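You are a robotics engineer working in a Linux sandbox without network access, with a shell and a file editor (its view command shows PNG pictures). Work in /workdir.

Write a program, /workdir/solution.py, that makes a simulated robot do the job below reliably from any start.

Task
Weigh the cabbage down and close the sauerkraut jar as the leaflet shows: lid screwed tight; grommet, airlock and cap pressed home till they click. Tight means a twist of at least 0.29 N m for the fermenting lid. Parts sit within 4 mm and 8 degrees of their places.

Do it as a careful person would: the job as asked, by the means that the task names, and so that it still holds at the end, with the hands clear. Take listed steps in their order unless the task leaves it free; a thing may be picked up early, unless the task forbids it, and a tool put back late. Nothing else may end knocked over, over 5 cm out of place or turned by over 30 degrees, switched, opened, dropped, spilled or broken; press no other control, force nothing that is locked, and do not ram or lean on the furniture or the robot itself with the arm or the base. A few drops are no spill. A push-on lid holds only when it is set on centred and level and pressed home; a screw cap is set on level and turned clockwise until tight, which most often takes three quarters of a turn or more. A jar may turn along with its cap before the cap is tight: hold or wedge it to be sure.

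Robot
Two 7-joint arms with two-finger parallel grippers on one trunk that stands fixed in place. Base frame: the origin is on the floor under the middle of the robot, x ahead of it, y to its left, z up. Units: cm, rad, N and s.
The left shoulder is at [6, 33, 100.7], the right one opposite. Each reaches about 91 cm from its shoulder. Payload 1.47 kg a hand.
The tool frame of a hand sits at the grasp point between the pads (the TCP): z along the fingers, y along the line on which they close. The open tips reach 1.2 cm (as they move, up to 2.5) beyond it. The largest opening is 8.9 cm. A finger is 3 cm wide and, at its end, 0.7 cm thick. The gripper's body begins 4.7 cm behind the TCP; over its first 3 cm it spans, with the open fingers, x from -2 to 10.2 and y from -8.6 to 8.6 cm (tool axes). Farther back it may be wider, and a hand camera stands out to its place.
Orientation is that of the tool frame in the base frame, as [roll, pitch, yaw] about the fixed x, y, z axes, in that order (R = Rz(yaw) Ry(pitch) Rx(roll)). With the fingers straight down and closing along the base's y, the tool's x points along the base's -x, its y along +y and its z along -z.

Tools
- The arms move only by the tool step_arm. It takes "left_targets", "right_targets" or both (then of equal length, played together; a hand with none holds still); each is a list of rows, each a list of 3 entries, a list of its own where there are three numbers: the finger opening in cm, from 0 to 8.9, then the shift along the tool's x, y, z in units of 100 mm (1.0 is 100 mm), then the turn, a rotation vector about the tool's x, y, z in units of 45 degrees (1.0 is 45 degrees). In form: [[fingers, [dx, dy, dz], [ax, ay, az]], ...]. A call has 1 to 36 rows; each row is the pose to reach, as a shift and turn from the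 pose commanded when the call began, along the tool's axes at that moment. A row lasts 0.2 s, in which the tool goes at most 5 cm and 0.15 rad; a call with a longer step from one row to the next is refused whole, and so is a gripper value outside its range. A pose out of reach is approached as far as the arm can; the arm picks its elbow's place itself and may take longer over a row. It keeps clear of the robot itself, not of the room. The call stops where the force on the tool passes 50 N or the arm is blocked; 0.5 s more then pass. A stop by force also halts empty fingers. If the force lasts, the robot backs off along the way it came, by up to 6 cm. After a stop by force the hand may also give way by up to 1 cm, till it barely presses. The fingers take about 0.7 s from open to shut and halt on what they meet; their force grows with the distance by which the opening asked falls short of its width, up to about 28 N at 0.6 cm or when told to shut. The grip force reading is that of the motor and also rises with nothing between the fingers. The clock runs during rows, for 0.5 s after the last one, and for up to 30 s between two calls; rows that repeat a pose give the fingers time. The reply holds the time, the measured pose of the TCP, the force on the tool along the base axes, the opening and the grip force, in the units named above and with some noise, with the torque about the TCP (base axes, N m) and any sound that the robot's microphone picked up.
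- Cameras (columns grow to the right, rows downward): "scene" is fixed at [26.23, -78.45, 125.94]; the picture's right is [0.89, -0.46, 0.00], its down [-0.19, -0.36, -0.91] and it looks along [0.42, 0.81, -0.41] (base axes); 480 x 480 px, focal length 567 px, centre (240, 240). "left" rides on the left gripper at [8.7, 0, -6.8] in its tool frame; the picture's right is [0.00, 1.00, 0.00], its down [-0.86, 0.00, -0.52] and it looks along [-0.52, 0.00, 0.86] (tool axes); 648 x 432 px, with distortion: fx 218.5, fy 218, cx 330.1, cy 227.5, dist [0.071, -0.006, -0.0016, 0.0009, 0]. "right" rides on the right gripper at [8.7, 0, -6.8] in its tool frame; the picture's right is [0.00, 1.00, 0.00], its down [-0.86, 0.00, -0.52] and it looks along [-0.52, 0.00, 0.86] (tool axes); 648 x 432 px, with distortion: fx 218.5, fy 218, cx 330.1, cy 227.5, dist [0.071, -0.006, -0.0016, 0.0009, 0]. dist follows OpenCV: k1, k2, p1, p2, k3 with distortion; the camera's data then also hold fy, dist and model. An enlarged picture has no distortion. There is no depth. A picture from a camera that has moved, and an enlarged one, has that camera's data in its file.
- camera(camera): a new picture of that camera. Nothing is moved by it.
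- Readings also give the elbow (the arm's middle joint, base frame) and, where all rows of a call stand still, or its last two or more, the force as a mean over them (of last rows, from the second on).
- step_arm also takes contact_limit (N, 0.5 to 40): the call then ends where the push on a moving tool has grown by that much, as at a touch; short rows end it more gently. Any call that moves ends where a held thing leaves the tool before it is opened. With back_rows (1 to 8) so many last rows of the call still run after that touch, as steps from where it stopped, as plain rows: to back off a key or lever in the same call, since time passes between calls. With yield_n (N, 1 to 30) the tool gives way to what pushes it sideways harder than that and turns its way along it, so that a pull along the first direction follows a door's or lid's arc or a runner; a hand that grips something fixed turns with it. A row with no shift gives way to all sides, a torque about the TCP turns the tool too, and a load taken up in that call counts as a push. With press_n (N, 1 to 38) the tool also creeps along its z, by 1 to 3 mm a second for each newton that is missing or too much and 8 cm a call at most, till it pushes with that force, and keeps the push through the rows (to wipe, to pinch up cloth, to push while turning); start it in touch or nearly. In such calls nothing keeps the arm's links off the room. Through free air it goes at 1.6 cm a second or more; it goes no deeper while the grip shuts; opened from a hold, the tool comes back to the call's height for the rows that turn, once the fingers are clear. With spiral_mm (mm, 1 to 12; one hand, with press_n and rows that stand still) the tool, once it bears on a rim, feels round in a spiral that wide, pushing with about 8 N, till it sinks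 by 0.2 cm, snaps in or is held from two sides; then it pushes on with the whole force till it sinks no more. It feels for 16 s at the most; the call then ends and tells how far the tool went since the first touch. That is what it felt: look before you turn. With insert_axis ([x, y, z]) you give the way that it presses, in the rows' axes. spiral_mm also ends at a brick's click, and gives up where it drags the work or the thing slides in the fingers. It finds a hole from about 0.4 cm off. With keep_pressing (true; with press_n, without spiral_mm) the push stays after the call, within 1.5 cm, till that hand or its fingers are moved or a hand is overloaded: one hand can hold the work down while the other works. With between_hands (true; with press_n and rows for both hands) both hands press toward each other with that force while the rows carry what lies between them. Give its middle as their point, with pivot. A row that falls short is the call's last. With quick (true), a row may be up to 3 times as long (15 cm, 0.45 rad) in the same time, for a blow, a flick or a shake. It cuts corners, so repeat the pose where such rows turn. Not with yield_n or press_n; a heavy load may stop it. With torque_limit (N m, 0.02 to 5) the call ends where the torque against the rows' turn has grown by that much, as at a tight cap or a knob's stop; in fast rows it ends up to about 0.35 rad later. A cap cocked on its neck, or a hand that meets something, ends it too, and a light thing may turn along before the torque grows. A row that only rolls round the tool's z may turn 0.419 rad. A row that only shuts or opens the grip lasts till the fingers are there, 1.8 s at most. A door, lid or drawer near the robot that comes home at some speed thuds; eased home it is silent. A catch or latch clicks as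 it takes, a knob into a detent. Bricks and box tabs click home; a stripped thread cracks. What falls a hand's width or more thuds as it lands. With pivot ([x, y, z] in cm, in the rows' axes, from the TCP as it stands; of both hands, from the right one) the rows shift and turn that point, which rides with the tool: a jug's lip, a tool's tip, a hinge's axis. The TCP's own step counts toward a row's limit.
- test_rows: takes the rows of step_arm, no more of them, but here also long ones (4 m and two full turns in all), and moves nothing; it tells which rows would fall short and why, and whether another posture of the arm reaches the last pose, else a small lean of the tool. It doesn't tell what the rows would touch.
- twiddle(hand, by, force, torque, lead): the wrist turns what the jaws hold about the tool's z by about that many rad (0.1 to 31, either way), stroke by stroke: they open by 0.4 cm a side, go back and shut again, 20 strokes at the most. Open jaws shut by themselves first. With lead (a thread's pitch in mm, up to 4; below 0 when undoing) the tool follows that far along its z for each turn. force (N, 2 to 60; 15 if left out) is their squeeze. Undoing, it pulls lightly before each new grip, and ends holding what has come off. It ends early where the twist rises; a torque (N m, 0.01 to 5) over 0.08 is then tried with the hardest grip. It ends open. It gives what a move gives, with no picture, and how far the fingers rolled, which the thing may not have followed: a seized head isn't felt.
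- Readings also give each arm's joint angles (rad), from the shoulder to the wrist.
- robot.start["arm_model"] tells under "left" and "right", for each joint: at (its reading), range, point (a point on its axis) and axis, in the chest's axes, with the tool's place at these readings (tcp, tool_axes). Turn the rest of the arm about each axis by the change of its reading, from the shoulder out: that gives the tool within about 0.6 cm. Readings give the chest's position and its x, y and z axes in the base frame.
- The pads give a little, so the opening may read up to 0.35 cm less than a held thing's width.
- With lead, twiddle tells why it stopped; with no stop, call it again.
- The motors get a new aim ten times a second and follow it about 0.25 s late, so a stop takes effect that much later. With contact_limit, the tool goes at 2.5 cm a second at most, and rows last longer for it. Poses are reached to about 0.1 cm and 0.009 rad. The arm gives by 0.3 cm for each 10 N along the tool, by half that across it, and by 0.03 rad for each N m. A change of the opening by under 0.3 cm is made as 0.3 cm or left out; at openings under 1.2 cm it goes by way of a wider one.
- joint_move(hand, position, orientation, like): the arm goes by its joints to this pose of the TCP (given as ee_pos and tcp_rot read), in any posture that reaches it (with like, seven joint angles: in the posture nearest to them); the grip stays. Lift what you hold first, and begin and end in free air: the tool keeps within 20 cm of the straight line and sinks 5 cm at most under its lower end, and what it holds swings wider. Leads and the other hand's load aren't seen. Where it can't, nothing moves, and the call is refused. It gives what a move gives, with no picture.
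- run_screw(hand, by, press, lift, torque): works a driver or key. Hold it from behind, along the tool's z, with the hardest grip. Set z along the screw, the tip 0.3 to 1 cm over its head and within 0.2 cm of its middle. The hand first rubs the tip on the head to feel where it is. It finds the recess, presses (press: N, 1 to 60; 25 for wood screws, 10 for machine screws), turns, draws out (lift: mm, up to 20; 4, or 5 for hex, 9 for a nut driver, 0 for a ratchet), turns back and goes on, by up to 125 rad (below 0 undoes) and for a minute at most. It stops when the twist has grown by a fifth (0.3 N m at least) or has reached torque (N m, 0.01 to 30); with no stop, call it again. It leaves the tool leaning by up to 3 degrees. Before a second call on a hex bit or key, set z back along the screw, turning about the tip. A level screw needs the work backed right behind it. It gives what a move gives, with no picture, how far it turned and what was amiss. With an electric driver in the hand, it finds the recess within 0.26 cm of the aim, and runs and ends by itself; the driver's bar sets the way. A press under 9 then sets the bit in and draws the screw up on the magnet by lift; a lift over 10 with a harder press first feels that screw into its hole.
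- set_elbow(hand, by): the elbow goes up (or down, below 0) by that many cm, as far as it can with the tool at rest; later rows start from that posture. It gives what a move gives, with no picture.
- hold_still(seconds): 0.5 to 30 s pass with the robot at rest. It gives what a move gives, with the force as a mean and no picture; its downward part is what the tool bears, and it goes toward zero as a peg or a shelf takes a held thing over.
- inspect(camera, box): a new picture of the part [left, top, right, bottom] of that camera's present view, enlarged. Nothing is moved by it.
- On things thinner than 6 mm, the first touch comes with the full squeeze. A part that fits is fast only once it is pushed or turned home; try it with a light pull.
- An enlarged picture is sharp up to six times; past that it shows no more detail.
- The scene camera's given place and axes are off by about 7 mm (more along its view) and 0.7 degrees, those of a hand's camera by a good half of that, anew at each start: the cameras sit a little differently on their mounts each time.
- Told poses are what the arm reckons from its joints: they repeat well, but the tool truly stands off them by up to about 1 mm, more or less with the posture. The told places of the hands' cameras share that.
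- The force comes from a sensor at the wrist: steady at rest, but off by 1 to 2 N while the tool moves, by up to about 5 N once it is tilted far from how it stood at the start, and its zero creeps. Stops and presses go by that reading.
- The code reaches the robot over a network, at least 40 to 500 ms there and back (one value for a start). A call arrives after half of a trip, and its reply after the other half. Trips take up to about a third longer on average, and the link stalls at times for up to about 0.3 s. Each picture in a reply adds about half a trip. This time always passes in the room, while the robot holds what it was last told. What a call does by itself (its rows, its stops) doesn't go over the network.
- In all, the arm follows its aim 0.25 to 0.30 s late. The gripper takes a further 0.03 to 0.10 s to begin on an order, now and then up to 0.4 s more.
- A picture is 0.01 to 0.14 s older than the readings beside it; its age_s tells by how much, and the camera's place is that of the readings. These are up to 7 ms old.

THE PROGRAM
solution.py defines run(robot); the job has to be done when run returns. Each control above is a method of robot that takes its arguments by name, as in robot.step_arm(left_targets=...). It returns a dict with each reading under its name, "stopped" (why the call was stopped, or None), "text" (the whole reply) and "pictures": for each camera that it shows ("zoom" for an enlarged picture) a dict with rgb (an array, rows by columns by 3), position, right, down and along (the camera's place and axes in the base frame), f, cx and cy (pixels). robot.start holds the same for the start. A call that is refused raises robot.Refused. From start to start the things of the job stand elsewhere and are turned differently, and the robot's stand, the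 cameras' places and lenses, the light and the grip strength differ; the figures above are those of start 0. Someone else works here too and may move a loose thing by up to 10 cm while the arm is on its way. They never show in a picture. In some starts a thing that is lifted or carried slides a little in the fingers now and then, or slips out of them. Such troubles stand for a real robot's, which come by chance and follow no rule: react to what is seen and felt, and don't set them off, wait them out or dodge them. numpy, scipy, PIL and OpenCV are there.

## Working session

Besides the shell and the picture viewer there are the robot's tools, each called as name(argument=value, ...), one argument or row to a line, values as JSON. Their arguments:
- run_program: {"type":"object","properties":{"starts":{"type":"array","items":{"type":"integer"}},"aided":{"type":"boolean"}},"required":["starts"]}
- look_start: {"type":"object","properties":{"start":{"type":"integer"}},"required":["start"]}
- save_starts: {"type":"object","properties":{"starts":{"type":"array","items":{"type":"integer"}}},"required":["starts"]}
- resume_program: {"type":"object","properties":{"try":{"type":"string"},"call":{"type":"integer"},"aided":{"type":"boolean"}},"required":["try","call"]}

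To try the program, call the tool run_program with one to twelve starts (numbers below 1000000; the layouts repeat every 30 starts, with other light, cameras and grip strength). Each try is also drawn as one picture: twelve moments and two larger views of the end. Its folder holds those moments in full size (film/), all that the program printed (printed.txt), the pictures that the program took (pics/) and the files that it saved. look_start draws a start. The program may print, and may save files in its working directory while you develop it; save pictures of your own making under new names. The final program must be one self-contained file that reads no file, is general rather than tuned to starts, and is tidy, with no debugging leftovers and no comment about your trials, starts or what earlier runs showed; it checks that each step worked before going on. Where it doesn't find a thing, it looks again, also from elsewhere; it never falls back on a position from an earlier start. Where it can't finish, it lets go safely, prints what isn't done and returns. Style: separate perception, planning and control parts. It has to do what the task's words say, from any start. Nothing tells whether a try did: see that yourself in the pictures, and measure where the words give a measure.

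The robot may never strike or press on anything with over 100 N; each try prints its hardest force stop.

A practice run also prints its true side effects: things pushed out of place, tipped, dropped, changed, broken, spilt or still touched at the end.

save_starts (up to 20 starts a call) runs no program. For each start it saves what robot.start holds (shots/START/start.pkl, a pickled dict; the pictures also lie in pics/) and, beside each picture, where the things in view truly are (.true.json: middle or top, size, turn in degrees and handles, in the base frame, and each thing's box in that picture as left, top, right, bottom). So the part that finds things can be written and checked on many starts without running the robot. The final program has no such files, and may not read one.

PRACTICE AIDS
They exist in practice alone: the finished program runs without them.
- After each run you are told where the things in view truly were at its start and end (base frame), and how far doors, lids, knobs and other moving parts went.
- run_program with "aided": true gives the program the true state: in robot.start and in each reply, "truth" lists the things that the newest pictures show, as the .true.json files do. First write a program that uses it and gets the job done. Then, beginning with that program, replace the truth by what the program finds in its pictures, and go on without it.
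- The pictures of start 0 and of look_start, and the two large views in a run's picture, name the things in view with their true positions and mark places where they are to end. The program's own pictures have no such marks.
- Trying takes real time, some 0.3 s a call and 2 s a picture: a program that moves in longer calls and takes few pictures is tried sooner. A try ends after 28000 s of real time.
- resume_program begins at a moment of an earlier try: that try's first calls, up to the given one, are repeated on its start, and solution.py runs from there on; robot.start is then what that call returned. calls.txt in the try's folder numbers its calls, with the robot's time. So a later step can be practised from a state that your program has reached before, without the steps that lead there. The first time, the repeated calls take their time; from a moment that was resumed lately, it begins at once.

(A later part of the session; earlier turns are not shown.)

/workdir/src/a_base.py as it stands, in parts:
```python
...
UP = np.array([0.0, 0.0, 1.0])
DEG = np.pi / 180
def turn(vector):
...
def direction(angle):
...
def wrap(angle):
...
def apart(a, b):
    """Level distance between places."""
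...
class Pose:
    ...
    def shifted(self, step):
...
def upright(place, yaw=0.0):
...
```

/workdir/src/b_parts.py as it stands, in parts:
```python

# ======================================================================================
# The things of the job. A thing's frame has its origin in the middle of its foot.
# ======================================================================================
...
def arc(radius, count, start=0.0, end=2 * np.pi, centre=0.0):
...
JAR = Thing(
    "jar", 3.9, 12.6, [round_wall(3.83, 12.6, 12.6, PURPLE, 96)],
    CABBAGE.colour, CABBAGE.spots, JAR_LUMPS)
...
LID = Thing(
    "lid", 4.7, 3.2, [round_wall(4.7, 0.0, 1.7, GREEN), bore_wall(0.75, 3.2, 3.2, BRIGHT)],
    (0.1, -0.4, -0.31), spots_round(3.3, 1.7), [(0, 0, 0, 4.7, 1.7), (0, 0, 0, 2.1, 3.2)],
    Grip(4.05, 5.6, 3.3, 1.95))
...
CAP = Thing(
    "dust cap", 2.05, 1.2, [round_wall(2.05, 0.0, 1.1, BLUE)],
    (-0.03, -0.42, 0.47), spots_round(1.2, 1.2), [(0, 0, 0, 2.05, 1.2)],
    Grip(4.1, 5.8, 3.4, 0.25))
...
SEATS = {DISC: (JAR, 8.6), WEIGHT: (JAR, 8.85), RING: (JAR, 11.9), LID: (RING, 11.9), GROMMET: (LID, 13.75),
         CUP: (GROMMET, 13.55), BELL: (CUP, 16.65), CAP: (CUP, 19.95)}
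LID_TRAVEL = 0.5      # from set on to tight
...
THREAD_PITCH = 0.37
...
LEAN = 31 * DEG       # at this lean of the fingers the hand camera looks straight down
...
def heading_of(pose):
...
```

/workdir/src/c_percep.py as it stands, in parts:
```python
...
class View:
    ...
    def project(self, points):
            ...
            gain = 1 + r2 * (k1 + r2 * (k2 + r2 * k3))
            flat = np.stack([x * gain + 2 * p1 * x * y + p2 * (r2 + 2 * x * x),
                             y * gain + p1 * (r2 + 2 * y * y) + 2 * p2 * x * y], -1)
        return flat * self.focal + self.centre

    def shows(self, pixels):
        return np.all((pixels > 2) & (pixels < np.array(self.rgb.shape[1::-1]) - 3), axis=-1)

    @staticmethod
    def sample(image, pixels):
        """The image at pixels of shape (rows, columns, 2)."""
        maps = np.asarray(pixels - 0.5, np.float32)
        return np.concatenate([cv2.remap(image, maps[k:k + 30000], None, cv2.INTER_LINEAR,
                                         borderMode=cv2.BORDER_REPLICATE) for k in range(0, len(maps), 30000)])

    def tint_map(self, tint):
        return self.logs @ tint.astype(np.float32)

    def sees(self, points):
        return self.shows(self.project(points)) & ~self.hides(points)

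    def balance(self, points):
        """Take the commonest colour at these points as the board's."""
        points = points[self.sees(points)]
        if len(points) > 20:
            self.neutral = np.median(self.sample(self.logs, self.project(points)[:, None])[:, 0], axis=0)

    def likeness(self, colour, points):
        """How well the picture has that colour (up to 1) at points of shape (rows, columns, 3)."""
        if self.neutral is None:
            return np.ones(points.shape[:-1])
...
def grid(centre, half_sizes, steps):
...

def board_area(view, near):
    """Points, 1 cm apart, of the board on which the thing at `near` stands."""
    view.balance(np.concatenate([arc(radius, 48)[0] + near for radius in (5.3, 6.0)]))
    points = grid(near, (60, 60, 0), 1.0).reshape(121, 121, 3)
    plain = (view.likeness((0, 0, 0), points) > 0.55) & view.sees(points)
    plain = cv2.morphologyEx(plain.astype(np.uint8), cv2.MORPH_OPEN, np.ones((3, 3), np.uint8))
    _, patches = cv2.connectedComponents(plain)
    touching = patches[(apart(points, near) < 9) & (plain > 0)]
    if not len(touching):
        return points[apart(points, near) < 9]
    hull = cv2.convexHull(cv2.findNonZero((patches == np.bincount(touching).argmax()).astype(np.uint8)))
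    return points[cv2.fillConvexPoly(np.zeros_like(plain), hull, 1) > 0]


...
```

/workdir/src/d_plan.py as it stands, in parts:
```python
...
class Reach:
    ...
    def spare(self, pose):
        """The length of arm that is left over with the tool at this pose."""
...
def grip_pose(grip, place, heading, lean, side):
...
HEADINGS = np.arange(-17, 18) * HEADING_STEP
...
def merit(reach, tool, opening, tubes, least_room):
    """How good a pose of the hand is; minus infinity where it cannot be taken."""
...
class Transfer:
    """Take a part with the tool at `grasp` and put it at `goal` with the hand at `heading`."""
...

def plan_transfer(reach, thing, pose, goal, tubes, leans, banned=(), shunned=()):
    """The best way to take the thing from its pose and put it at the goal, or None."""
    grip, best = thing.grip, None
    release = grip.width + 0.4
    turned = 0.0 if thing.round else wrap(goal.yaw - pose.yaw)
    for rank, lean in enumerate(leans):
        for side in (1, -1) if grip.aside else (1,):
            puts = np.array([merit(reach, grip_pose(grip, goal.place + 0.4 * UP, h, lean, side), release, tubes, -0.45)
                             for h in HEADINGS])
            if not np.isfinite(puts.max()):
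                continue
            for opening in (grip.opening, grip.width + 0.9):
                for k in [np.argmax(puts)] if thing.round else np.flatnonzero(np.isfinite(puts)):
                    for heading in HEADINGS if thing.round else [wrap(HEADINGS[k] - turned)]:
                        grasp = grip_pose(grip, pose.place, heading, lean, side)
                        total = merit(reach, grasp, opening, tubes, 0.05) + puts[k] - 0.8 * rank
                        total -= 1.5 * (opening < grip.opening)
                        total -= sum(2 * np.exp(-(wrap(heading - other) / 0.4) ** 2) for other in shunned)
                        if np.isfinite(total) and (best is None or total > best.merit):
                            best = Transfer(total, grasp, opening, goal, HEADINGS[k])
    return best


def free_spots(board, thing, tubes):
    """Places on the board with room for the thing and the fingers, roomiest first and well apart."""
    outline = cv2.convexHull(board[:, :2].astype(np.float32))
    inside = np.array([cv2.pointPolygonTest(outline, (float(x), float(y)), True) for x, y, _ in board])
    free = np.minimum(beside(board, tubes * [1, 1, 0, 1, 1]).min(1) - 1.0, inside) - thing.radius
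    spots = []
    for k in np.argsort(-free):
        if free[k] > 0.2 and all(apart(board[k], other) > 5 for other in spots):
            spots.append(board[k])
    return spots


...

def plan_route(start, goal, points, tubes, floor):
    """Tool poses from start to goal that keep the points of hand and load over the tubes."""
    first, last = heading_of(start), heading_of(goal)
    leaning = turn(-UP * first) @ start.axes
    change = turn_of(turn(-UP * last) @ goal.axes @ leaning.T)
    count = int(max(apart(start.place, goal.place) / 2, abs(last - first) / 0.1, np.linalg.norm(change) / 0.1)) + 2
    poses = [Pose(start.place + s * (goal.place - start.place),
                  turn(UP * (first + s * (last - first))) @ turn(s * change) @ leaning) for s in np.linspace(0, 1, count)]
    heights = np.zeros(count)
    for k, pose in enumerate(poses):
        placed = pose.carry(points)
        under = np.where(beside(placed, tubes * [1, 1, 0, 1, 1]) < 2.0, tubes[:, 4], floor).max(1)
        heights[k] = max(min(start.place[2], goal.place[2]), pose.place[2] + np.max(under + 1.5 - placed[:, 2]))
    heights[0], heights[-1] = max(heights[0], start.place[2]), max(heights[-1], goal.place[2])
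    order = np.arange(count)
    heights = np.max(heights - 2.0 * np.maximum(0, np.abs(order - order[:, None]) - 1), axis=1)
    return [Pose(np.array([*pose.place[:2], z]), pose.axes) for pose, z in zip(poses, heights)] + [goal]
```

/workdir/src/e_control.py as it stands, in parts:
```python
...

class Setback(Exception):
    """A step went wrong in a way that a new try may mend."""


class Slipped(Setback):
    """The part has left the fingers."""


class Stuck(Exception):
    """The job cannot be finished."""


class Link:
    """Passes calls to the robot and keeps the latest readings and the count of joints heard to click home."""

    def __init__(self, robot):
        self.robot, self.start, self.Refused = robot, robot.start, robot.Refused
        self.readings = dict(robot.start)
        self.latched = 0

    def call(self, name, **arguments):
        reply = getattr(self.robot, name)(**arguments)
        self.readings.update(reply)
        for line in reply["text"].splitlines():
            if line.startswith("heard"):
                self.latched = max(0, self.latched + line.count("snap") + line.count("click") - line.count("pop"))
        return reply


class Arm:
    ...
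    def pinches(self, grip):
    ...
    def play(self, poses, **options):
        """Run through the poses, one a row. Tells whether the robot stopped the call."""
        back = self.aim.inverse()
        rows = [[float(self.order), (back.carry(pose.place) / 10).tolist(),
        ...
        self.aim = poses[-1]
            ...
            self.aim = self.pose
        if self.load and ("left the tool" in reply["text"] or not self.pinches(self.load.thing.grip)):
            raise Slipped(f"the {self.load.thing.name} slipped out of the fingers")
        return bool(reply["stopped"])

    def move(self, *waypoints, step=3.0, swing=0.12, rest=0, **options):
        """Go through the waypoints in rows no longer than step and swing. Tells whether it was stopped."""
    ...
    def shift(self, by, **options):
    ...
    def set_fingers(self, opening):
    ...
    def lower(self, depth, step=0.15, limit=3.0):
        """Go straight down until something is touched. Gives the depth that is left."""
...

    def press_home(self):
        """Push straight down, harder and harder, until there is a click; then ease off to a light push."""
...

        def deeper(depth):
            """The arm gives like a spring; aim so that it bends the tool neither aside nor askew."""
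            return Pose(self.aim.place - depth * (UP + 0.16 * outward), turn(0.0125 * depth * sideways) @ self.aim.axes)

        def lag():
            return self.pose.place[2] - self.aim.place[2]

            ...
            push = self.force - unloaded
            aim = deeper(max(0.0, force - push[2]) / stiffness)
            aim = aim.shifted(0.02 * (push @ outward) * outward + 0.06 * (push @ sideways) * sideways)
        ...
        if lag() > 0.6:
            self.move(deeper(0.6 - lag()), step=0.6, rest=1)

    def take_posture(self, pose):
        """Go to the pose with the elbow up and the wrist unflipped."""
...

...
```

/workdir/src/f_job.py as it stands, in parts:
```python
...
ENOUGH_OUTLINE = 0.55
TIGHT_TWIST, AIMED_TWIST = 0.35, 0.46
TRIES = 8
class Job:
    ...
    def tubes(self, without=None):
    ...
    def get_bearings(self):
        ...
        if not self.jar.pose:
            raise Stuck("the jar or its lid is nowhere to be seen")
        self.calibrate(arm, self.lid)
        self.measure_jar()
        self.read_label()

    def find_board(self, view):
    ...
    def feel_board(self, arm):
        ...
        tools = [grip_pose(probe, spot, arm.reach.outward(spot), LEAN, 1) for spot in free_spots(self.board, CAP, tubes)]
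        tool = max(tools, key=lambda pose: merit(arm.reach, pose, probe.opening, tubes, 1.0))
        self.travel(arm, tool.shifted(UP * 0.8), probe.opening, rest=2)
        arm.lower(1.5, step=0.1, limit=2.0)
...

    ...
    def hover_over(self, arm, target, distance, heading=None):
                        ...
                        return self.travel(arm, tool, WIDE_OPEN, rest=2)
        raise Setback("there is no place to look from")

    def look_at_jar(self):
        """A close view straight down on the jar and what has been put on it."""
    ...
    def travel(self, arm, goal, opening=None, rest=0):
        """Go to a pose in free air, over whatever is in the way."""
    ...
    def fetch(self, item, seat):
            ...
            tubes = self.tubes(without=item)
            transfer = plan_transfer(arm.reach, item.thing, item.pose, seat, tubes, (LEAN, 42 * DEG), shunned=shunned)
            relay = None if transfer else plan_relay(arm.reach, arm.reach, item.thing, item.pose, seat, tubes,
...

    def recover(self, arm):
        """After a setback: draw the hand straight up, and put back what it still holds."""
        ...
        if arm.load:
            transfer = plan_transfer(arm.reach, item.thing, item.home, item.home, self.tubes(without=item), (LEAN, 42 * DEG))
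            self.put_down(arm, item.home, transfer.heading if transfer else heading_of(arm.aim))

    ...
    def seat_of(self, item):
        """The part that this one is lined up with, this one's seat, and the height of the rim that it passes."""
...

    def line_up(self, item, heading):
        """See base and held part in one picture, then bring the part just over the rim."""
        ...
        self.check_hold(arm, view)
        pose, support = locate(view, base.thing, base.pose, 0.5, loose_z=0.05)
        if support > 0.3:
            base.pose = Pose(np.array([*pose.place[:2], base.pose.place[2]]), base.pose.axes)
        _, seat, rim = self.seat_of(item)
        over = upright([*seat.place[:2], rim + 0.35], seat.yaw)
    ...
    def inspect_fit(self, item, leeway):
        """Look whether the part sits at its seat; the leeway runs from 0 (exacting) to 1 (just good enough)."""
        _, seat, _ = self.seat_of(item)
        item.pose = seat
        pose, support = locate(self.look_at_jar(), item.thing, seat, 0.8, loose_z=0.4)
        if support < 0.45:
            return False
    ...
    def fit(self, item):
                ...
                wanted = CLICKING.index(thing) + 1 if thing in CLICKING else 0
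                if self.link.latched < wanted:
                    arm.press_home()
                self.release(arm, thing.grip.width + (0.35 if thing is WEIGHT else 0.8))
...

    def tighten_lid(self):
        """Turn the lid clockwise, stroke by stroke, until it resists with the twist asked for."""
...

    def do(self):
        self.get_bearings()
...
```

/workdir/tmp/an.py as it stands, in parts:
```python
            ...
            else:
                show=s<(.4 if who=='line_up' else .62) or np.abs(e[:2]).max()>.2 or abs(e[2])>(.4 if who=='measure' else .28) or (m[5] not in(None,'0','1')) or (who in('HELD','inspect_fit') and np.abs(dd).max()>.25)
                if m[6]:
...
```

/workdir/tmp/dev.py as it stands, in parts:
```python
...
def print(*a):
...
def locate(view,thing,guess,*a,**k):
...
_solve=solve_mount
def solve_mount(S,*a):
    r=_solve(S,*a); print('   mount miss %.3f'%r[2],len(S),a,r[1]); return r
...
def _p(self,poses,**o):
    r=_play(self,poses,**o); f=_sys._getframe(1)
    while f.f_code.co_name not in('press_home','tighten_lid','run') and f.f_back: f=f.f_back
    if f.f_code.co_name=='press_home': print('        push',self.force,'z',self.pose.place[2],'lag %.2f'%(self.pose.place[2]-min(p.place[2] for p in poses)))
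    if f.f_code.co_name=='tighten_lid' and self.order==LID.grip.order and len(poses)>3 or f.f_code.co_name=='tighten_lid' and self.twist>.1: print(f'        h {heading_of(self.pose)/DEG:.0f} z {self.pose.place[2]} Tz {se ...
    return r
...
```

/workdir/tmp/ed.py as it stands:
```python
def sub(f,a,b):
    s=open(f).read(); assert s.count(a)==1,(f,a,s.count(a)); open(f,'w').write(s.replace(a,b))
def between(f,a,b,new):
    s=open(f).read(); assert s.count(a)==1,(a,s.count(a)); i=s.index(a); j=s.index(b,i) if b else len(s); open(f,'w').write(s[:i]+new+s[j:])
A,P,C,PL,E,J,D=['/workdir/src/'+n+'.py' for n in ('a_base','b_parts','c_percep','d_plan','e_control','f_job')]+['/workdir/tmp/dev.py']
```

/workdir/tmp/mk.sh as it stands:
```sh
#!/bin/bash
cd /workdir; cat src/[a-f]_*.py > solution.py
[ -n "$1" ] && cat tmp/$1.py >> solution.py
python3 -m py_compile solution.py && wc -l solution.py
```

```bash
cd /workdir && cat > tmp/e1.py <<'E'
exec(open('tmp/ed.py').read())
sub(C,'''        if len(points) > 20:
            self.neutral = np.median(self.sample(self.logs, self.project(points)[:, None])[:, 0], axis=0)
''','''        if len(points) > 20:
            logs = self.sample(self.logs, self.project(points[::len(points) // 400 + 1])[:, None])[:, 0]
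            colours = np.hstack([0.25 * logs[:, 1:2], logs[:, ::2] - logs[:, 1:2]])
            alike = np.linalg.norm(colours - colours[:, None], axis=-1) < 0.06
            self.neutral = np.median(logs[alike[np.argmax(alike.sum(1))]], axis=0)
''')
between(C,'def board_area(view, near):','def solve_mount','''def area_within(points):
    """Points, 1 cm apart, that fill the level outline round the given ones."""
    outline = cv2.convexHull(points[:, :2].astype(np.float32))
    filling = grid((points.min(0) + points.max(0)) / 2, np.ptp(points, axis=0) * [0.5, 0.5, 0], 1.0)
    return filling[[cv2.pointPolygonTest(outline, (float(x), float(y)), False) >= 0 for x, y, _ in filling]]


def board_area(view, near):
    """Points, 1 cm apart, of the board on which the thing at `near` stands."""
    view.balance(np.concatenate([arc(radius, 60)[0] + near for radius in (5.2, 5.8, 6.5)]))
    points = grid(near, (60, 60, 0), 1.0).reshape(121, 121, 3)
    board = points[apart(points, near) < 5]
    for _ in range(2):
        plain = (view.likeness((0, 0, 0), points) > 0.55) & view.sees(points)
        _, patches = cv2.connectedComponents(cv2.morphologyEx(plain.astype(np.uint8), cv2.MORPH_OPEN, np.ones((3, 3))))
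        touching = patches[(apart(points, near) < 9) & (patches > 0)]
        if len(touching):
            board = area_within(np.concatenate([board, points[patches == np.bincount(touching).argmax()]]))
            view.balance(board)
    return board


''')
between(PL,'def plan_transfer(','def free_spots','''def plan_transfer(reach, thing, pose, goal, tubes, shunned=()):
    """The best way to take the thing from its pose and put it at the goal, or None."""
    grip, best = thing.grip, None
    turned = wrap(goal.yaw - pose.yaw)
    for rank, lean in enumerate((LEAN, 42 * DEG)):
        for side in (1, -1) if grip.aside else (1,):
            puts = np.array([merit(reach, grip_pose(grip, goal.place + 0.4 * UP, h, lean, side), grip.width + 0.4,
                                   tubes, -0.45) for h in HEADINGS])
            if not np.isfinite(puts.max()):
                continue
            headings = HEADINGS if thing.round else wrap(HEADINGS - turned)
            grasps = [grip_pose(grip, pose.place, heading, lean, side) for heading in headings]
            turning = (1.0 if thing.round else 1e6) * np.abs(HEADINGS - HEADINGS[:, None])
            for opening in (grip.opening, grip.width + 0.9):
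                takes = np.array([merit(reach, grasp, opening, tubes, 0.05) for grasp in grasps])
                takes -= sum(2 * np.exp(-(wrap(headings - other) / 0.4) ** 2) for other in shunned)
                totals = takes[:, None] + puts - turning - 0.8 * rank - 1.5 * (opening < grip.opening)
                take, put = np.unravel_index(np.argmax(totals), totals.shape)
                if totals[take, put] > (best.merit if best else -100):
                    best = Transfer(totals[take, put], grasps[take], opening, goal, HEADINGS[put])
    return best


''')
sub(J,'seat, tubes, (LEAN, 42 * DEG), shunned=shunned)','seat, tubes, shunned)')
sub(J,'self.tubes(without=item), (LEAN, 42 * DEG))','self.tubes(without=item))')
sub(J,'''            raise Stuck("the jar or its lid is nowhere to be seen")
''','''            raise Stuck("the jar or its lid is nowhere to be seen")
        feet = [arc(item.thing.radius, 12)[0] + [*item.pose.place[:2], self.floor]
                for item in self.items + [self.jar] if item.pose]
        self.board = area_within(np.concatenate([self.board, *feet]))
''')
sub(J,'''        tool = max(tools, key=lambda pose: merit(arm.reach, pose, probe.opening, tubes, 1.0))
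''','''        if not tools:
            raise Stuck("there is no free spot on the board")
        tool = max(tools, key=lambda pose: merit(arm.reach, pose, probe.opening, tubes, 1.0))
''')
sub(J,'''        _, seat, _ = self.seat_of(item)
        item.pose = seat
        pose, support = locate(self.look_at_jar(), item.thing, seat, 0.8, loose_z=0.4)
''','''        item.pose = self.seat_of(item)[1]
        view = self.look_at_jar()
        if SEATS[item.thing][0] is JAR:
            self.measure_base(self.jar, view)
        seat = self.seat_of(item)[1]
        pose, support = locate(view, item.thing, seat, 0.8, loose_z=0.4)
''')
sub(J,'''        pose, support = locate(view, base.thing, base.pose, 0.5, loose_z=0.05)
        if support > 0.3:
            base.pose = Pose(np.array([*pose.place[:2], base.pose.place[2]]), base.pose.axes)
''','''        self.measure_base(base, view)
''')
sub(J,'''    def line_up(self''','''    @staticmethod
    def measure_base(base, view):
        pose, support = locate(view, base.thing, base.pose, 0.5, loose_z=0.05)
        if support > 0.3:
            base.pose = Pose(np.array([*pose.place[:2], base.pose.place[2]]), base.pose.axes)

    def line_up(self''')
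sub(J,'''                if self.link.latched < wanted:
                    arm.press_home()''','''                if self.link.latched < wanted and thing is not CAP:
                    arm.press_home()''')
# control
sub(E,'''    def press_home(self):''','''    def bearing_down(self, pose, depth):
        """The arm gives like a spring; this aim has it push straight down at the pose, neither aside nor askew."""
        outward = direction(self.reach.outward(pose.place))
        return Pose(pose.place - depth * (UP + 0.16 * outward), turn(0.0125 * depth * np.cross(UP, outward)) @ pose.axes)

    def press_home(self):''')
sub(E,'''        def deeper(depth):
            """The arm gives like a spring; aim so that it bends the tool neither aside nor askew."""
            return Pose(self.aim.place - depth * (UP + 0.16 * outward), turn(0.0125 * depth * sideways) @ self.aim.axes)

''','')
sub(E,'aim = deeper(max(','aim = self.bearing_down(self.aim, max(')
sub(E,'self.move(deeper(0.6 - lag())','self.move(self.bearing_down(self.aim, 0.6 - lag())')
sub(E,'''    def take_posture(self''','''    def wind(self, axis, angle, sink, **options):
        """Turn the tool about an upright line, sinking as it goes. Tells whether it was stopped."""
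        shares = np.linspace(0, 1, int(abs(angle) / 0.06) + 2)[1:]
        return self.move(*(self.aim.turned(UP * angle * s, axis).shifted(-UP * sink * s) for s in shares), **options)

    def wring(self, axis, idle, enough):
        """Turn clockwise in small steps while that meets resistance. Gives the highest twist read twice running."""
        twists, best = [], 0.0
        for _ in range(14):
            self.wind(axis, -1.2 * DEG, 0.0, rest=2)
            twists.append(self.twist - idle)
            best = max(best, min(twists[-2:]) if len(twists) > 1 else 0.0)
            if len(twists) > 1 and best < enough <= twists[-1]:
                self.move(self.aim, rest=2)
                best = max(best, min(twists[-1], self.twist - idle))
            if best >= enough or (len(twists) > 4 and (best < 0.08 or max(twists[-3:]) < best - 0.05)):
                break
        return best

    def take_posture(self''')
between(J,'    def tighten_lid(self):','    def do(self):','''    def turn_lid(self):
        """Turn the lid clockwise, stroke by stroke, until it resists. Gives the twist that it has borne."""
        arm, lid, grip = self.right, self.lid, LID.grip
        axis, lowest = lid.pose.place, self.seat_of(lid)[1].place[2] - LID_TRAVEL
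        lean, headings = plan_strokes(arm.reach, grip, axis)
        first, sweep = headings[-1], headings[-1] - headings[0]
        self.travel(arm, grip_pose(grip, axis + 3 * UP, first, lean, 1), grip.opening)
        arm.move(grip_pose(grip, axis, first, lean, 1), step=0.5, contact_limit=5)
        firm_strokes, best = 0, 0.0
        for stroke in range(30):
            if firm_strokes > 1:
                arm.lower(0.9, step=0.1, limit=2.0)
            idle = arm.resting_twist(3 if firm_strokes else 1)
            arm.set_fingers(grip.order)
            if not arm.pinches(grip):
                arm.set_fingers(grip.opening)
                raise Setback("the fingers missed the lid's knob")
            if firm_strokes > 1:    # the fingertips' friction on the lid adds to a weak grip
                arm.move(arm.bearing_down(arm.aim, 1.4), step=0.5)
            sink = np.clip(axis[2] - lowest, 0, THREAD_PITCH * sweep / (2 * np.pi)) if stroke else 0.0
            stopped = firm_strokes or arm.wind(axis, -sweep, sink, rest=1, torque_limit=0.3)
            twist = arm.wring(axis, idle, AIMED_TWIST) if stopped or arm.twist - idle > 0.15 else 0.0
            firm_strokes, best = (firm_strokes + 1, max(best, twist)) if twist > 0.1 else (0, 0.0)
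            axis[2] -= sink * (first - heading_of(arm.pose)) / sweep
            arm.move(arm.pose, step=0.5) if firm_strokes > 2 else None
            arm.set_fingers(grip.opening)
            if best >= AIMED_TWIST or firm_strokes > 5:
                break
            arm.move(grip_pose(grip, axis, heading_of(arm.aim), lean, 1), grip_pose(grip, axis, first, lean, 1))
        arm.shift(UP * 3, step=1.0)
        return best

    def tighten_lid(self):
        lid = self.lid
        for _ in range(3):
            try:
                twist = self.turn_lid()
            except Setback as setback:
                print(f"Trying again: {setback}.")
                self.recover(self.right)
                twist = 0.0
            lowest = self.seat_of(lid)[1].place[2] - LID_TRAVEL
            pose, support = locate(self.look_at_jar(), LID, lid.pose, 1.0, loose_z=0.4)
            if support > ENOUGH_OUTLINE:
                lid.pose = upright([*pose.place[:2], np.clip(pose.place[2], lowest, lowest + LID_TRAVEL)])
            if twist >= TIGHT_TWIST and lid.pose.place[2] < lowest + 0.35:
                lid.pose.place[2] = lowest
                print(f"The lid is tight; it bore {twist:.2f} N m.")
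                return
        raise Stuck("the lid is not tight")

''')
sub(J,'''            arm.move(arm.pose, step=0.5) if firm_strokes > 2 else None
''','''            if firm_strokes > 2:
                arm.move(arm.pose, step=0.5)
''')
sub(J,'TIGHT_TWIST, AIMED_TWIST = 0.35, 0.46','TIGHT_TWIST, AIMED_TWIST = 0.33, 0.42')
sub(E,'''    def wring(self''','''    def resting_twist(self, count):
        twists = []
        for _ in range(count):
            self.move(self.aim, rest=1)
            twists.append(self.twist)
        return np.mean(twists)

    def wring(self''')
sub(PL,'''def plan_route(''','''def plan_strokes(reach, grip, axis):
    """The hand's lean, and the headings through which it can turn a knob on that axis."""
    for lean in (LEAN, 42 * DEG, 52 * DEG):
        headings = [heading for heading in reach.outward(axis) + np.arange(-50, 51, 5) * DEG
                    if reach.spare(grip_pose(grip, axis, heading, lean, 1)) > 1.3]
        if len(headings) > 6:
            return lean, headings
    raise Stuck("the lid is too far away to be turned")


def plan_route(''')
between(E,'class Setback(Exception):','class Link:','')
sub(A,'''# ======================================================================================
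# Geometry''','''
class Setback(Exception):
    """A step went wrong in a way that a new try may mend."""


class Stuck(Exception):
    """The job cannot be finished."""


# ======================================================================================
# Geometry''')
sub(E,'raise Slipped(','raise Setback(')
sub(D,"not in('press_home','tighten_lid','run')","not in('press_home','turn_lid','run')")
sub(D,"if f.f_code.co_name=='tighten_lid' and self.order==LID.grip.order and len(poses)>3 or f.f_code.co_name=='tighten_lid' and self.twist>.1:","if f.f_code.co_name=='turn_lid' and self.order==LID.grip.order and len(poses)>3 or f.f_code.co_name=='turn_lid' and self.twist>.1:")
E
python3 tmp/e1.py && sed -i "s/who=='line_up' else/who=='measure_bas' else/" tmp/an.py && tmp/mk.sh dev && python3 tmp/t10.py
```

```text
1628 solution.py
023_start2 1565 [ 58.28 -34.33  75.08] [88.28 15.67 75.08] [4.96 5.02 5.08] [ 62.28 -19.83  75.08]
026_start2 1663 [ 57.03 -34.16  75.02] [89.03 15.84 75.02] [4.96 5.02 5.08] [ 62.03 -19.66  75.02]
027_start2 1663 [ 57.03 -34.16  75.02] [89.03 15.84 75.02] [4.96 5.02 5.08] [ 62.03 -19.66  75.02]
029_start0 1746 [ 56.95 -35.19  75.8 ] [88.95 16.81 75.8 ] [4.94 5.02 5.06] [ 62.45 -20.19  75.8 ]
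029_start11 1749 [ 57.17 -35.53  75.43] [89.17 16.47 75.43] [4.96 4.99 5.01] [ 62.17 -20.53  75.43]
029_start13 1663 [ 56.73 -34.02  76.47] [88.73 15.98 76.47] [4.79 4.85 4.87] [ 62.23 -19.52  76.47]
029_start5 1737 [ 57.14 -34.13  75.41] [89.14 17.87 75.41] [4.96 5.02 5.09] [ 62.64 -19.13  75.41]
030_start1 1736 [ 56.21 -34.94  75.83] [88.21 17.06 75.83] [5.09 5.15 5.19] [ 61.71 -19.94  75.83]
030_start13 1672 [ 56.79 -34.08  76.4 ] [88.79 15.92 76.4 ] [4.79 4.85 4.87] [ 62.29 -19.58  76.4 ]
030_start3 1639 [ 57.33 -34.18  75.72] [89.33 15.82 75.72] [4.95 4.9  4.82] [ 62.83 -19.68  75.72]
030_start4 1708 [ 57.08 -34.75  75.75] [89.08 17.25 75.75] [4.89 4.98 5.02] [ 62.58 -19.75  75.75]
030_start6 1737 [ 57.02 -35.02  74.68] [89.02 16.98 74.68] [4.99 5.03 5.05] [ 62.52 -20.02  74.68]
030_start7 1737 [ 57.23 -34.68  75.27] [89.23 17.32 75.27] [4.91 4.93 4.97] [ 62.73 -19.68  75.27]
030_start8 1759 [ 56.06 -34.7   75.26] [90.06 17.3  75.26] [5.06 5.04 5.01] [ 62.06 -19.7   75.26]
030_start9 1717 [ 56.92 -34.83  75.28] [88.92 17.17 75.28] [5.05 5.09 5.14] [ 62.42 -19.83  75.28]
```

run_program(
  starts=[3,10,12,14,15,16,17,18],
  aided=true,
)

```text
start 3: the program ran to its end; ended at 507 s after 283 calls; force stops 0; side effects: none; picture: runs/032_start3/film.png
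truly, at the start (base frame, cm): press disc middle [62.5, 3.5, 76.7], turned -90.0 degrees; half weight middle [62.5, 12.4, 76.5], turned -90.0 degrees; half weight middle [73.0, 12.4, 76.5], turned -90.0 degrees; sealing ring middle [62.5, -7.6, 75.4], turned -90.0 degrees; float bell middle [60.0, -29.0, 76.5], turned -90.0 degrees; fermenting lid middle [62.5, -19.8, 76.6], turned -90.0 degrees; rubber grommet middle [74.0, -25.0, 77.4], turned -90.0 degrees; airlock cup middle [74.0, -30.8, 78.9], turned -90.0 degrees; dust cap middle [66.5, -31.2, 75.6], turned -90.0 degrees; sauerkraut jar middle [81.5, -9.0, 81.3], turned -90.0 degrees; slate slab middle [73.5, -9.0, 75.7], turned -90.0 degrees; orange t-shirt middle [76.1, 34.3, 77.2], its own corners (two of the hem, then the upper outer ends) [[76.6, 26.4, 74.1], [75.7, 33.6, 74.1], [85.9, 39.2, 74.1], [68.4, 28.8, 74.1]], the middle of its top edge [78.3, 42.6, 74.5], 21% lying open
truly, at the end (base frame, cm): press disc middle [81.5, -8.9, 85.3], turned -90.0 degrees; half weight middle [81.6, -6.9, 85.4], turned 88.0 degrees; half weight middle [81.5, -10.9, 85.4], turned -91.0 degrees; sealing ring middle [81.6, -9.1, 87.3], turned -91.0 degrees; float bell middle [60.0, -29.0, 76.5], turned -90.0 degrees; fermenting lid middle [62.5, -19.8, 76.6], turned -90.0 degrees; rubber grommet middle [74.0, -25.0, 77.4], turned -90.0 degrees; airlock cup middle [74.0, -30.8, 78.9], turned -90.0 degrees; dust cap middle [66.5, -31.2, 75.6], turned -90.0 degrees; slate slab middle [73.5, -9.0, 75.7], turned -90.0 degrees; sauerkraut jar middle [81.6, -9.0, 81.3], turned -89.0 degrees
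The sealing ring does not sit right yet.
The sealing ring does not sit right yet.
The sealing ring does not sit right yet.
The sealing ring does not sit right yet.
The sealing ring does not sit right yet.
The sealing ring does not sit right yet.
The sealing ring does not sit right yet.
The sealing ring does not sit right yet.
Not finished: the sealing ring could not be fitted. Not fitted: sealing ring, lid, grommet, airlock cup, float bell, dust cap.

start 10: the program ran to its end; ended at 508 s after 308 calls; force stops 0; side effects: none; picture: runs/032_start10/film.png
truly, at the start (base frame, cm): press disc middle [62.5, 3.5, 76.7], turned -90.0 degrees; half weight middle [62.5, 12.4, 76.5], turned -90.0 degrees; half weight middle [73.0, 12.4, 76.5], turned -90.0 degrees; sealing ring middle [62.5, -7.6, 75.4], turned -90.0 degrees; float bell middle [60.0, -29.0, 76.5], turned -90.0 degrees; fermenting lid middle [62.5, -19.8, 76.6], turned -90.0 degrees; rubber grommet middle [74.0, -25.0, 77.4], turned -90.0 degrees; airlock cup middle [74.0, -30.8, 78.9], turned -90.0 degrees; dust cap middle [66.5, -31.2, 75.6], turned -90.0 degrees
truly, at the end (base frame, cm): press disc middle [81.6, -9.2, 85.3], turned -89.0 degrees; half weight middle [81.5, -7.2, 85.4], turned 93.0 degrees; half weight middle [81.7, -11.1, 85.4], turned -86.0 degrees; sealing ring middle [81.3, -9.4, 87.9], turned -78.0 degrees; float bell middle [60.0, -29.0, 76.5], turned -90.0 degrees; fermenting lid middle [62.5, -19.8, 76.6], turned -90.0 degrees; rubber grommet middle [74.0, -25.0, 77.4], turned -90.0 degrees; airlock cup middle [74.0, -30.8, 78.9], turned -90.0 degrees; dust cap middle [66.5, -31.2, 75.6], turned -90.0 degrees; slate slab middle [73.5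, -9.0, 75.7], turned -90.0 degrees; sauerkraut jar middle [81.6, -9.1, 81.3], turned -89.0 degrees
The sealing ring has caught on the rim; lining it up again.
The sealing ring has caught on the rim; lining it up again.
The sealing ring does not sit right yet.
The sealing ring does not sit right yet.
The sealing ring has caught on the rim; lining it up again.
The sealing ring does not sit right yet.
The sealing ring does not sit right yet.
The sealing ring does not sit right yet.
The sealing ring does not sit right yet.
The sealing ring does not sit right yet.
Trying again: the sealing ring slipped out of the fingers.
Trying again: the sealing ring is no longer between the fingers.
The sealing ring does not sit right yet.
Not finished: the sealing ring could not be fitted. Not fitted: sealing ring, lid, grommet, airlock cup, float bell, dust cap.

start 12: the program ran to its end; ended at 508 s after 273 calls; force stops 0; side effects: none; picture: runs/032_start12/film.png
truly, at the start (base frame, cm): press disc middle [62.5, 3.5, 76.7], turned -90.0 degrees; half weight middle [62.5, 12.4, 76.5], turned -90.0 degrees; half weight middle [73.0, 12.4, 76.5], turned -90.0 degrees; sealing ring middle [62.5, -7.6, 75.4], turned -90.0 degrees; float bell middle [60.0, -29.0, 76.5], turned -90.0 degrees; fermenting lid middle [62.5, -19.8, 76.6], turned -90.0 degrees; rubber grommet middle [74.0, -25.0, 77.4], turned -90.0 degrees; airlock cup middle [74.0, -30.8, 78.9], turned -90.0 degrees; dust cap middle [66.5, -31.2, 75.6], turned -90.0 degrees
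truly, at the end (base frame, cm): press disc middle [81.5, -8.9, 85.3], turned -90.0 degrees; half weight middle [81.6, -6.9, 85.4], turned 92.0 degrees; half weight middle [81.6, -11.2, 85.4], turned -88.0 degrees; sealing ring middle [81.4, -9.0, 87.3], turned -90.0 degrees; float bell middle [60.0, -29.0, 76.5], turned -90.0 degrees; fermenting lid middle [62.5, -19.8, 76.6], turned -90.0 degrees; rubber grommet middle [74.0, -25.0, 77.4], turned -90.0 degrees; airlock cup middle [74.0, -30.8, 78.9], turned -90.0 degrees; dust cap middle [66.5, -31.2, 75.6], turned -90.0 degrees; slate slab middle [73.5, -9.0, 75.7], turned -90.0 degrees; sauerkraut jar middle [81.5, -9.0, 81.3], turned -90.0 degrees
The sealing ring does not sit right yet.
The sealing ring does not sit right yet.
The sealing ring does not sit right yet.
The sealing ring does not sit right yet.
The sealing ring does not sit right yet.
The sealing ring does not sit right yet.
The sealing ring does not sit right yet.
The sealing ring does not sit right yet.
Not finished: the sealing ring could not be fitted. Not fitted: sealing ring, lid, grommet, airlock cup, float bell, dust cap.

start 14: the program ran to its end; ended at 520 s after 279 calls; force stops 0; side effects: none; picture: runs/032_start14/film.png
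truly, at the start (base frame, cm): press disc middle [62.5, 3.5, 76.7], turned -90.0 degrees; half weight middle [62.5, 12.4, 76.5], turned -90.0 degrees; half weight middle [73.0, 12.4, 76.5], turned -90.0 degrees; sealing ring middle [62.5, -7.6, 75.4], turned -90.0 degrees; float bell middle [60.0, -29.0, 76.5], turned -90.0 degrees; fermenting lid middle [62.5, -19.8, 76.6], turned -90.0 degrees; rubber grommet middle [74.0, -25.0, 77.4], turned -90.0 degrees; airlock cup middle [74.0, -30.8, 78.9], turned -90.0 degrees; dust cap middle [66.5, -31.2, 75.6], turned -90.0 degrees
truly, at the end (base frame, cm): press disc middle [81.6, -9.0, 85.3], turned -90.0 degrees; half weight middle [81.7, -6.9, 85.4], turned 87.0 degrees; half weight middle [81.4, -11.0, 85.4], turned -91.0 degrees; sealing ring middle [81.5, -8.9, 87.3], turned -70.0 degrees; float bell middle [60.0, -29.0, 76.5], turned -90.0 degrees; fermenting lid middle [62.5, -19.8, 76.6], turned -90.0 degrees; rubber grommet middle [74.0, -25.0, 77.4], turned -90.0 degrees; airlock cup middle [74.0, -30.8, 78.9], turned -90.0 degrees; dust cap middle [66.5, -31.2, 75.6], turned -90.0 degrees; slate slab middle [73.5, -9.0, 75.7], turned -90.0 degrees; sauerkraut jar middle [81.6, -9.0, 81.3], turned -90.0 degrees
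The sealing ring does not sit right yet.
The sealing ring does not sit right yet.
The sealing ring does not sit right yet.
The sealing ring does not sit right yet.
The sealing ring does not sit right yet.
The sealing ring does not sit right yet.
The sealing ring does not sit right yet.
The sealing ring does not sit right yet.
Not finished: the sealing ring could not be fitted. Not fitted: sealing ring, lid, grommet, airlock cup, float bell, dust cap.

start 15: the program ran to its end; ended at 532 s after 270 calls; force stops 0; side effects: none; picture: runs/032_start15/film.png
truly, at the start (base frame, cm): press disc middle [62.5, 3.5, 76.7], turned -90.0 degrees; half weight middle [62.5, 12.4, 76.5], turned -90.0 degrees; half weight middle [73.0, 12.4, 76.5], turned -90.0 degrees; sealing ring middle [62.5, -7.6, 75.4], turned -90.0 degrees; float bell middle [60.0, -29.0, 76.5], turned -90.0 degrees; fermenting lid middle [62.5, -19.8, 76.6], turned -90.0 degrees; rubber grommet middle [74.0, -25.0, 77.4], turned -90.0 degrees; airlock cup middle [74.0, -30.8, 78.9], turned -90.0 degrees; dust cap middle [66.5, -31.2, 75.6], turned -90.0 degrees
truly, at the end (base frame, cm): press disc middle [81.5, -9.0, 85.3], turned -90.0 degrees; half weight middle [81.5, -6.9, 85.4], turned 93.0 degrees; half weight middle [81.6, -11.1, 85.4], turned -89.0 degrees; sealing ring middle [81.5, -8.9, 87.3], turned -83.0 degrees; float bell middle [60.0, -29.0, 76.5], turned -90.0 degrees; fermenting lid middle [62.5, -19.8, 76.6], turned -90.0 degrees; rubber grommet middle [74.0, -25.0, 77.4], turned -90.0 degrees; airlock cup middle [74.0, -30.8, 78.9], turned -90.0 degrees; dust cap middle [66.5, -31.2, 75.6], turned -90.0 degrees; slate slab middle [73.5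, -9.0, 75.7], turned -90.0 degrees; sauerkraut jar middle [81.5, -9.0, 81.3], turned -90.0 degrees
The sealing ring does not sit right yet.
The sealing ring does not sit right yet.
The sealing ring does not sit right yet.
The sealing ring does not sit right yet.
The sealing ring does not sit right yet.
The sealing ring does not sit right yet.
The sealing ring does not sit right yet.
The sealing ring does not sit right yet.
Not finished: the sealing ring could not be fitted. Not fitted: sealing ring, lid, grommet, airlock cup, float bell, dust cap.

start 16: the program ran to its end; ended at 491 s after 276 calls; force stops 0; side effects: none; picture: runs/032_start16/film.png
truly, at the start (base frame, cm): press disc middle [62.5, 3.5, 76.7], turned -90.0 degrees; half weight middle [62.5, 12.4, 76.5], turned -90.0 degrees; half weight middle [73.0, 12.4, 76.5], turned -90.0 degrees; sealing ring middle [62.5, -7.6, 75.4], turned -90.0 degrees; float bell middle [60.0, -29.0, 76.5], turned -90.0 degrees; fermenting lid middle [62.5, -19.8, 76.6], turned -90.0 degrees; rubber grommet middle [74.0, -25.0, 77.4], turned -90.0 degrees; airlock cup middle [74.0, -30.8, 78.9], turned -90.0 degrees; dust cap middle [66.5, -31.2, 75.6], turned -90.0 degrees
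truly, at the end (base frame, cm): press disc middle [81.4, -8.9, 85.3], turned -90.0 degrees; half weight middle [81.5, -6.8, 85.4], turned 90.0 degrees; half weight middle [81.4, -11.0, 85.4], turned -88.0 degrees; sealing ring middle [81.5, -9.0, 87.3], turned -91.0 degrees; float bell middle [60.0, -29.0, 76.5], turned -90.0 degrees; fermenting lid middle [62.5, -19.8, 76.6], turned -90.0 degrees; rubber grommet middle [74.0, -25.0, 77.4], turned -90.0 degrees; airlock cup middle [74.0, -30.8, 78.9], turned -90.0 degrees; dust cap middle [66.5, -31.2, 75.6], turned -90.0 degrees; slate slab middle [73.5, -9.0, 75.7], turned -90.0 degrees; sauerkraut jar middle [81.5, -9.0, 81.3], turned -90.0 degrees
The sealing ring does not sit right yet.
The sealing ring does not sit right yet.
The sealing ring does not sit right yet.
The sealing ring does not sit right yet.
The sealing ring does not sit right yet.
The sealing ring does not sit right yet.
The sealing ring does not sit right yet.
The sealing ring does not sit right yet.
Not finished: the sealing ring could not be fitted. Not fitted: sealing ring, lid, grommet, airlock cup, float bell, dust cap.

start 17: the program ran to its end; ended at 567 s after 279 calls; force stops 0; side effects: none; picture: runs/032_start17/film.png
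truly, at the start (base frame, cm): press disc middle [62.5, 3.5, 76.7], turned -90.0 degrees; half weight middle [62.5, 12.4, 76.5], turned -90.0 degrees; half weight middle [73.0, 12.4, 76.5], turned -90.0 degrees; sealing ring middle [62.5, -7.6, 75.4], turned -90.0 degrees; float bell middle [60.0, -29.0, 76.5], turned -90.0 degrees; fermenting lid middle [62.5, -19.8, 76.6], turned -90.0 degrees; rubber grommet middle [74.0, -25.0, 77.4], turned -90.0 degrees; airlock cup middle [74.0, -30.8, 78.9], turned -90.0 degrees; dust cap middle [66.5, -31.2, 75.6], turned -90.0 degrees
truly, at the end (base frame, cm): press disc middle [81.6, -9.1, 85.3], turned -90.0 degrees; half weight middle [81.6, -7.0, 85.4], turned 92.0 degrees; half weight middle [81.8, -11.1, 85.4], turned -88.0 degrees; sealing ring middle [81.6, -9.1, 87.3], turned -85.0 degrees; float bell middle [60.0, -29.0, 76.5], turned -90.0 degrees; fermenting lid middle [62.5, -19.8, 76.6], turned -90.0 degrees; rubber grommet middle [74.0, -25.0, 77.4], turned -90.0 degrees; airlock cup middle [74.0, -30.8, 78.9], turned -90.0 degrees; dust cap middle [66.5, -31.2, 75.6], turned -90.0 degrees; slate slab middle [73.5, -9.0, 75.7], turned -90.0 degrees; sauerkraut jar middle [81.6, -9.0, 81.3], turned -90.0 degrees
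The sealing ring does not sit right yet.
The sealing ring does not sit right yet.
The sealing ring does not sit right yet.
The sealing ring does not sit right yet.
The sealing ring does not sit right yet.
The sealing ring does not sit right yet.
The sealing ring does not sit right yet.
The sealing ring does not sit right yet.
Not finished: the sealing ring could not be fitted. Not fitted: sealing ring, lid, grommet, airlock cup, float bell, dust cap.

start 18: the program ran to its end; ended at 264 s after 120 calls; force stops 0; side effects: none; picture: runs/032_start18/film.png
truly, at the start (base frame, cm): press disc middle [62.5, 3.5, 76.7], turned -90.0 degrees; half weight middle [62.5, 12.4, 76.5], turned -90.0 degrees; half weight middle [73.0, 12.4, 76.5], turned -90.0 degrees; sealing ring middle [62.5, -7.6, 75.4], turned -90.0 degrees; float bell middle [60.0, -29.0, 76.5], turned -90.0 degrees; fermenting lid middle [62.5, -19.8, 76.6], turned -90.0 degrees; rubber grommet middle [74.0, -25.0, 77.4], turned -90.0 degrees; airlock cup middle [74.0, -30.8, 78.9], turned -90.0 degrees; dust cap middle [66.5, -31.2, 75.6], turned -90.0 degrees
truly, at the end (base frame, cm): press disc middle [81.5, -9.0, 85.3], turned -91.0 degrees; half weight middle [81.8, -6.9, 85.4], turned 90.0 degrees; half weight middle [81.6, -11.2, 85.4], turned -92.0 degrees; sealing ring middle [62.5, -7.6, 75.4], turned -90.0 degrees; float bell middle [60.0, -29.0, 76.5], turned -90.0 degrees; fermenting lid middle [62.5, -19.8, 76.6], turned -90.0 degrees; rubber grommet middle [74.0, -25.0, 77.4], turned -90.0 degrees; airlock cup middle [74.0, -30.8, 78.9], turned -90.0 degrees; dust cap middle [66.5, -31.2, 75.6], turned -90.0 degrees; slate slab middle [73.5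, -9.0, 75.7], turned -90.0 degrees; sauerkraut jar middle [81.5, -9.1, 81.3], turned -90.0 degrees
The half weight does not sit right yet.
The half weight does not sit right yet.
Not finished: the half weight cannot be reached. Not fitted: half weight, sealing ring, lid, grommet, airlock cup, float bell, dust cap.
```

```bash
cd /workdir && awk '/== fit sealing/{f=1} f' runs/032_start12/log.txt | sed 's/  */ /g' | cut -c1-140 | head -13; echo; awk '/== fit half/{f=1} f' runs/032_start18/log.txt | sed 's/  */ /g' | cut -c1-150 | grep -v "pick_up  \|measure \|CONTACT"
```

```text
== fit sealing ring t 223.0 call 101
 [104] measure ng ring [62.46 -7.63 74.87] s 1.00 d [0.01 0.01 0.02] tilt 0.0 err [-0.04 -0.03 -0.08] Ttilt 0
 [107] pick_up ng ring [62.46 -7.59 74.85] s 1.00 d [ 0. 0.04 -0.01] tilt 0.0 err [-0.04 0.01 -0.1 ] Ttilt 0
 [109] pick_up h 20->20 lean 31 goal [81.46 -9.02 86.72] merit 4.0 w 0.87 f 18.9 q [ 0.14 -0.93 0.11]
 [111] HELD ng ring [ 78.97 -14. 89.21] s 1.00 d [0.04 0.03 0.03] tilt 0.1 err [-0.03 -0. -0.14] Ttilt 1
 [111] measure_bas jar [81.46 -9.01 74.82] s 0.61 d [0. 0. 0.] tilt 0.0 err [-0.04 -0.01 -0.18] Ttilt 0
 [116] ['stopped in row 10 (right hand): CONTACT'] z 89.92
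 [118] lower left 0.61 foot [81.43 -8.97 86.76]
 [122] measure_bas jar [81.81 -9.43 74.81] s 0.51 d [ 0.35 -0.41 -0.01] tilt 0.0 err [ 0.31 -0.43 -0.19] Ttilt 0
 [122] inspect_fit ng ring [81.45 -8.98 86.72] s 0.91 d [-0.36 0.45 0. ] tilt 0.0 err [-0.05 0.02 -0.13] Ttilt 0
The sealing ring does not sit right yet.
 [125] measure ng ring [81.43 -8.96 86.71] s 0.93 d [ 0. 0.01 -0. ] tilt 0.0 err [-0.07 0.04 -0.14] Ttilt 0
 [128] pick_up ng ring [81.41 -8.94 86.75] s 0.98 d [-0.02 0.02 0.04] tilt 0.0 err [-0.09 0.06 -0.1 ] Ttilt 0

== fit half weight t 119.7 call 45
 [51] pick_up weight [73.08 12.64 74.91] s 0.65 d [ 0.13 -0.16 -0.01] tilt 0.0 yaw -89.7 err [ 0.08 -0.01 -0.09] Ttilt 0 Tyaw -90.0
 [53] pick_up h 41->40 lean 31 goal [ 81.44 -10.72 83.72] merit 3.7 w 1.29 f 18.9 q [ 0.31 -0.3 0.55]
 [55] HELD weight [ 78.67 -11.6 88.96] s 0.94 d [-0.08 -0.11 -0.31] tilt 0.1 yaw -92.8 err [-0.04 0.05 -0.44] Ttilt 0 Tyaw -91.0
 [55] measure_bas jar [81.5 -8.85 74.87] s 0.90 d [ 0.02 -0.01 -0.01] tilt 0.0 err [-0. 0.15 -0.13] Ttilt 0
 [58] lower left 0.00 foot [ 81.52 -10.68 84.12]
 [62] measure_bas jar [81.48 -8.89 74.87] s 0.55 d [-0.02 -0.03 -0.01] tilt 0.0 err [-0.02 0.11 -0.13] Ttilt 0
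 [62] inspect_fit weight [ 81.57 -10.49 83.75] s 0.95 d [0.12 0.27 0.02] tilt 0.0 yaw -90.7 err [-0.04 0.16 -0.15] Ttilt 0 Tyaw -91.0
The half weight does not sit right yet.
 [68] pick_up weight [ 81.62 -10.45 83.85] s 0.94 d [0.06 0.02 0. ] tilt 0.0 yaw -90.6 err [ 0.01 0.2 -0.05] Ttilt 0 Tyaw -91.0
 [70] pick_up h 60->60 lean 42 goal [ 81.45 -10.77 83.72] merit -0.1 w 1.29 f 18.7 q [ 0.81 -0.12 0.71]
 [72] HELD weight [81.21 -9.91 89.28] s 1.00 d [ 0.05 -0.01 0. ] tilt 0.2 yaw -91.0 err [ 0.01 0.24 -0.02] Ttilt 0 Tyaw -92.0
 [72] measure_bas jar [81.54 -8.82 74.88] s 0.96 d [0.06 0.06 0. ] tilt 0.0 err [ 0.04 0.18 -0.12] Ttilt 0
 [75] lower left 0.07 foot [ 81.61 -10.7 83.84]
 [79] measure_bas jar [81.47 -8.92 74.87] s 0.56 d [-0.07 -0.09 -0. ] tilt 0.0 err [-0.03 0.18 -0.13] Ttilt 0
 [79] inspect_fit weight [ 81.55 -10.8 83.67] s 1.00 d [ 0.12 -0. -0.06] tilt 0.0 yaw -91.4 err [-0.05 0.15 -0.23] Ttilt 0 Tyaw -91.0
== fit half weight t 183.5 call 79
 [85] pick_up weight [62.44 12.72 74.89] s 1.00 d [-0.02 -0.07 -0.02] tilt 0.0 yaw -89.7 err [-0.05 0.07 -0.11] Ttilt 0 Tyaw -90.0
 [87] pick_up h 90->-20 lean 22 goal [62.29 11.15 74.92] merit 9.5 w 1.29 f 17.8 q [ 0.73 -0.37 0.88]
 [89] HELD weight [62.3 11.11 76.99] s 1.00 d [ 0.07 -0.03 0. ] tilt 0.2 yaw 160.3 err [-0.13 0.09 -0.11] Ttilt 0 Tyaw 160.0
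 [93] lower left 0.50 foot [62.33 11.17 74.87]
 [101] pick_up weight [62.37 11.19 74.87] s 0.80 d [ 0. -0.03 -0.04] tilt 0.0 yaw 160.5 err [-0.06 0.07 -0.13] Ttilt 0 Tyaw 160.0
 [103] pick_up h 102->30 lean 31 goal [81.5 -7.04 83.72] merit 3.4 w 1.29 f 19.3 q [ 0.99 -0.46 0.91]
 [105] HELD weight [ 78.22 -11.16 89.23] s 0.74 d [-0.08 -0.03 -0. ] tilt 0.2 yaw 89.2 err [-0.18 0.09 -0.17] Ttilt 1 Tyaw 89.0
 [105] measure_bas jar [81.48 -8.9 74.87] s 0.63 d [ 0.02 0.02 -0. ] tilt 0.0 err [-0.02 0.2 -0.13] Ttilt 0
 [111] lower left -0.04 foot [81.54 -7.02 84.5 ]
 [115] measure_bas jar [81.49 -8.88 74.87] s 0.56 d [0.01 0.02 0. ] tilt 0.0 err [-0.01 0.22 -0.13] Ttilt 0
 [115] inspect_fit weight [81.77 -6.97 83.79] s 0.98 d [0.25 0.03 0.07] tilt 0.0 yaw 90.9 err [-0.04 0.18 -0.11] Ttilt 0 Tyaw 90.0
The half weight does not sit right yet.
Not finished: the half weight cannot be reached. Not fitted: half weight, sealing ring, lid, grommet, airlock cup, float bell, dust cap.
cpu 32 s
```

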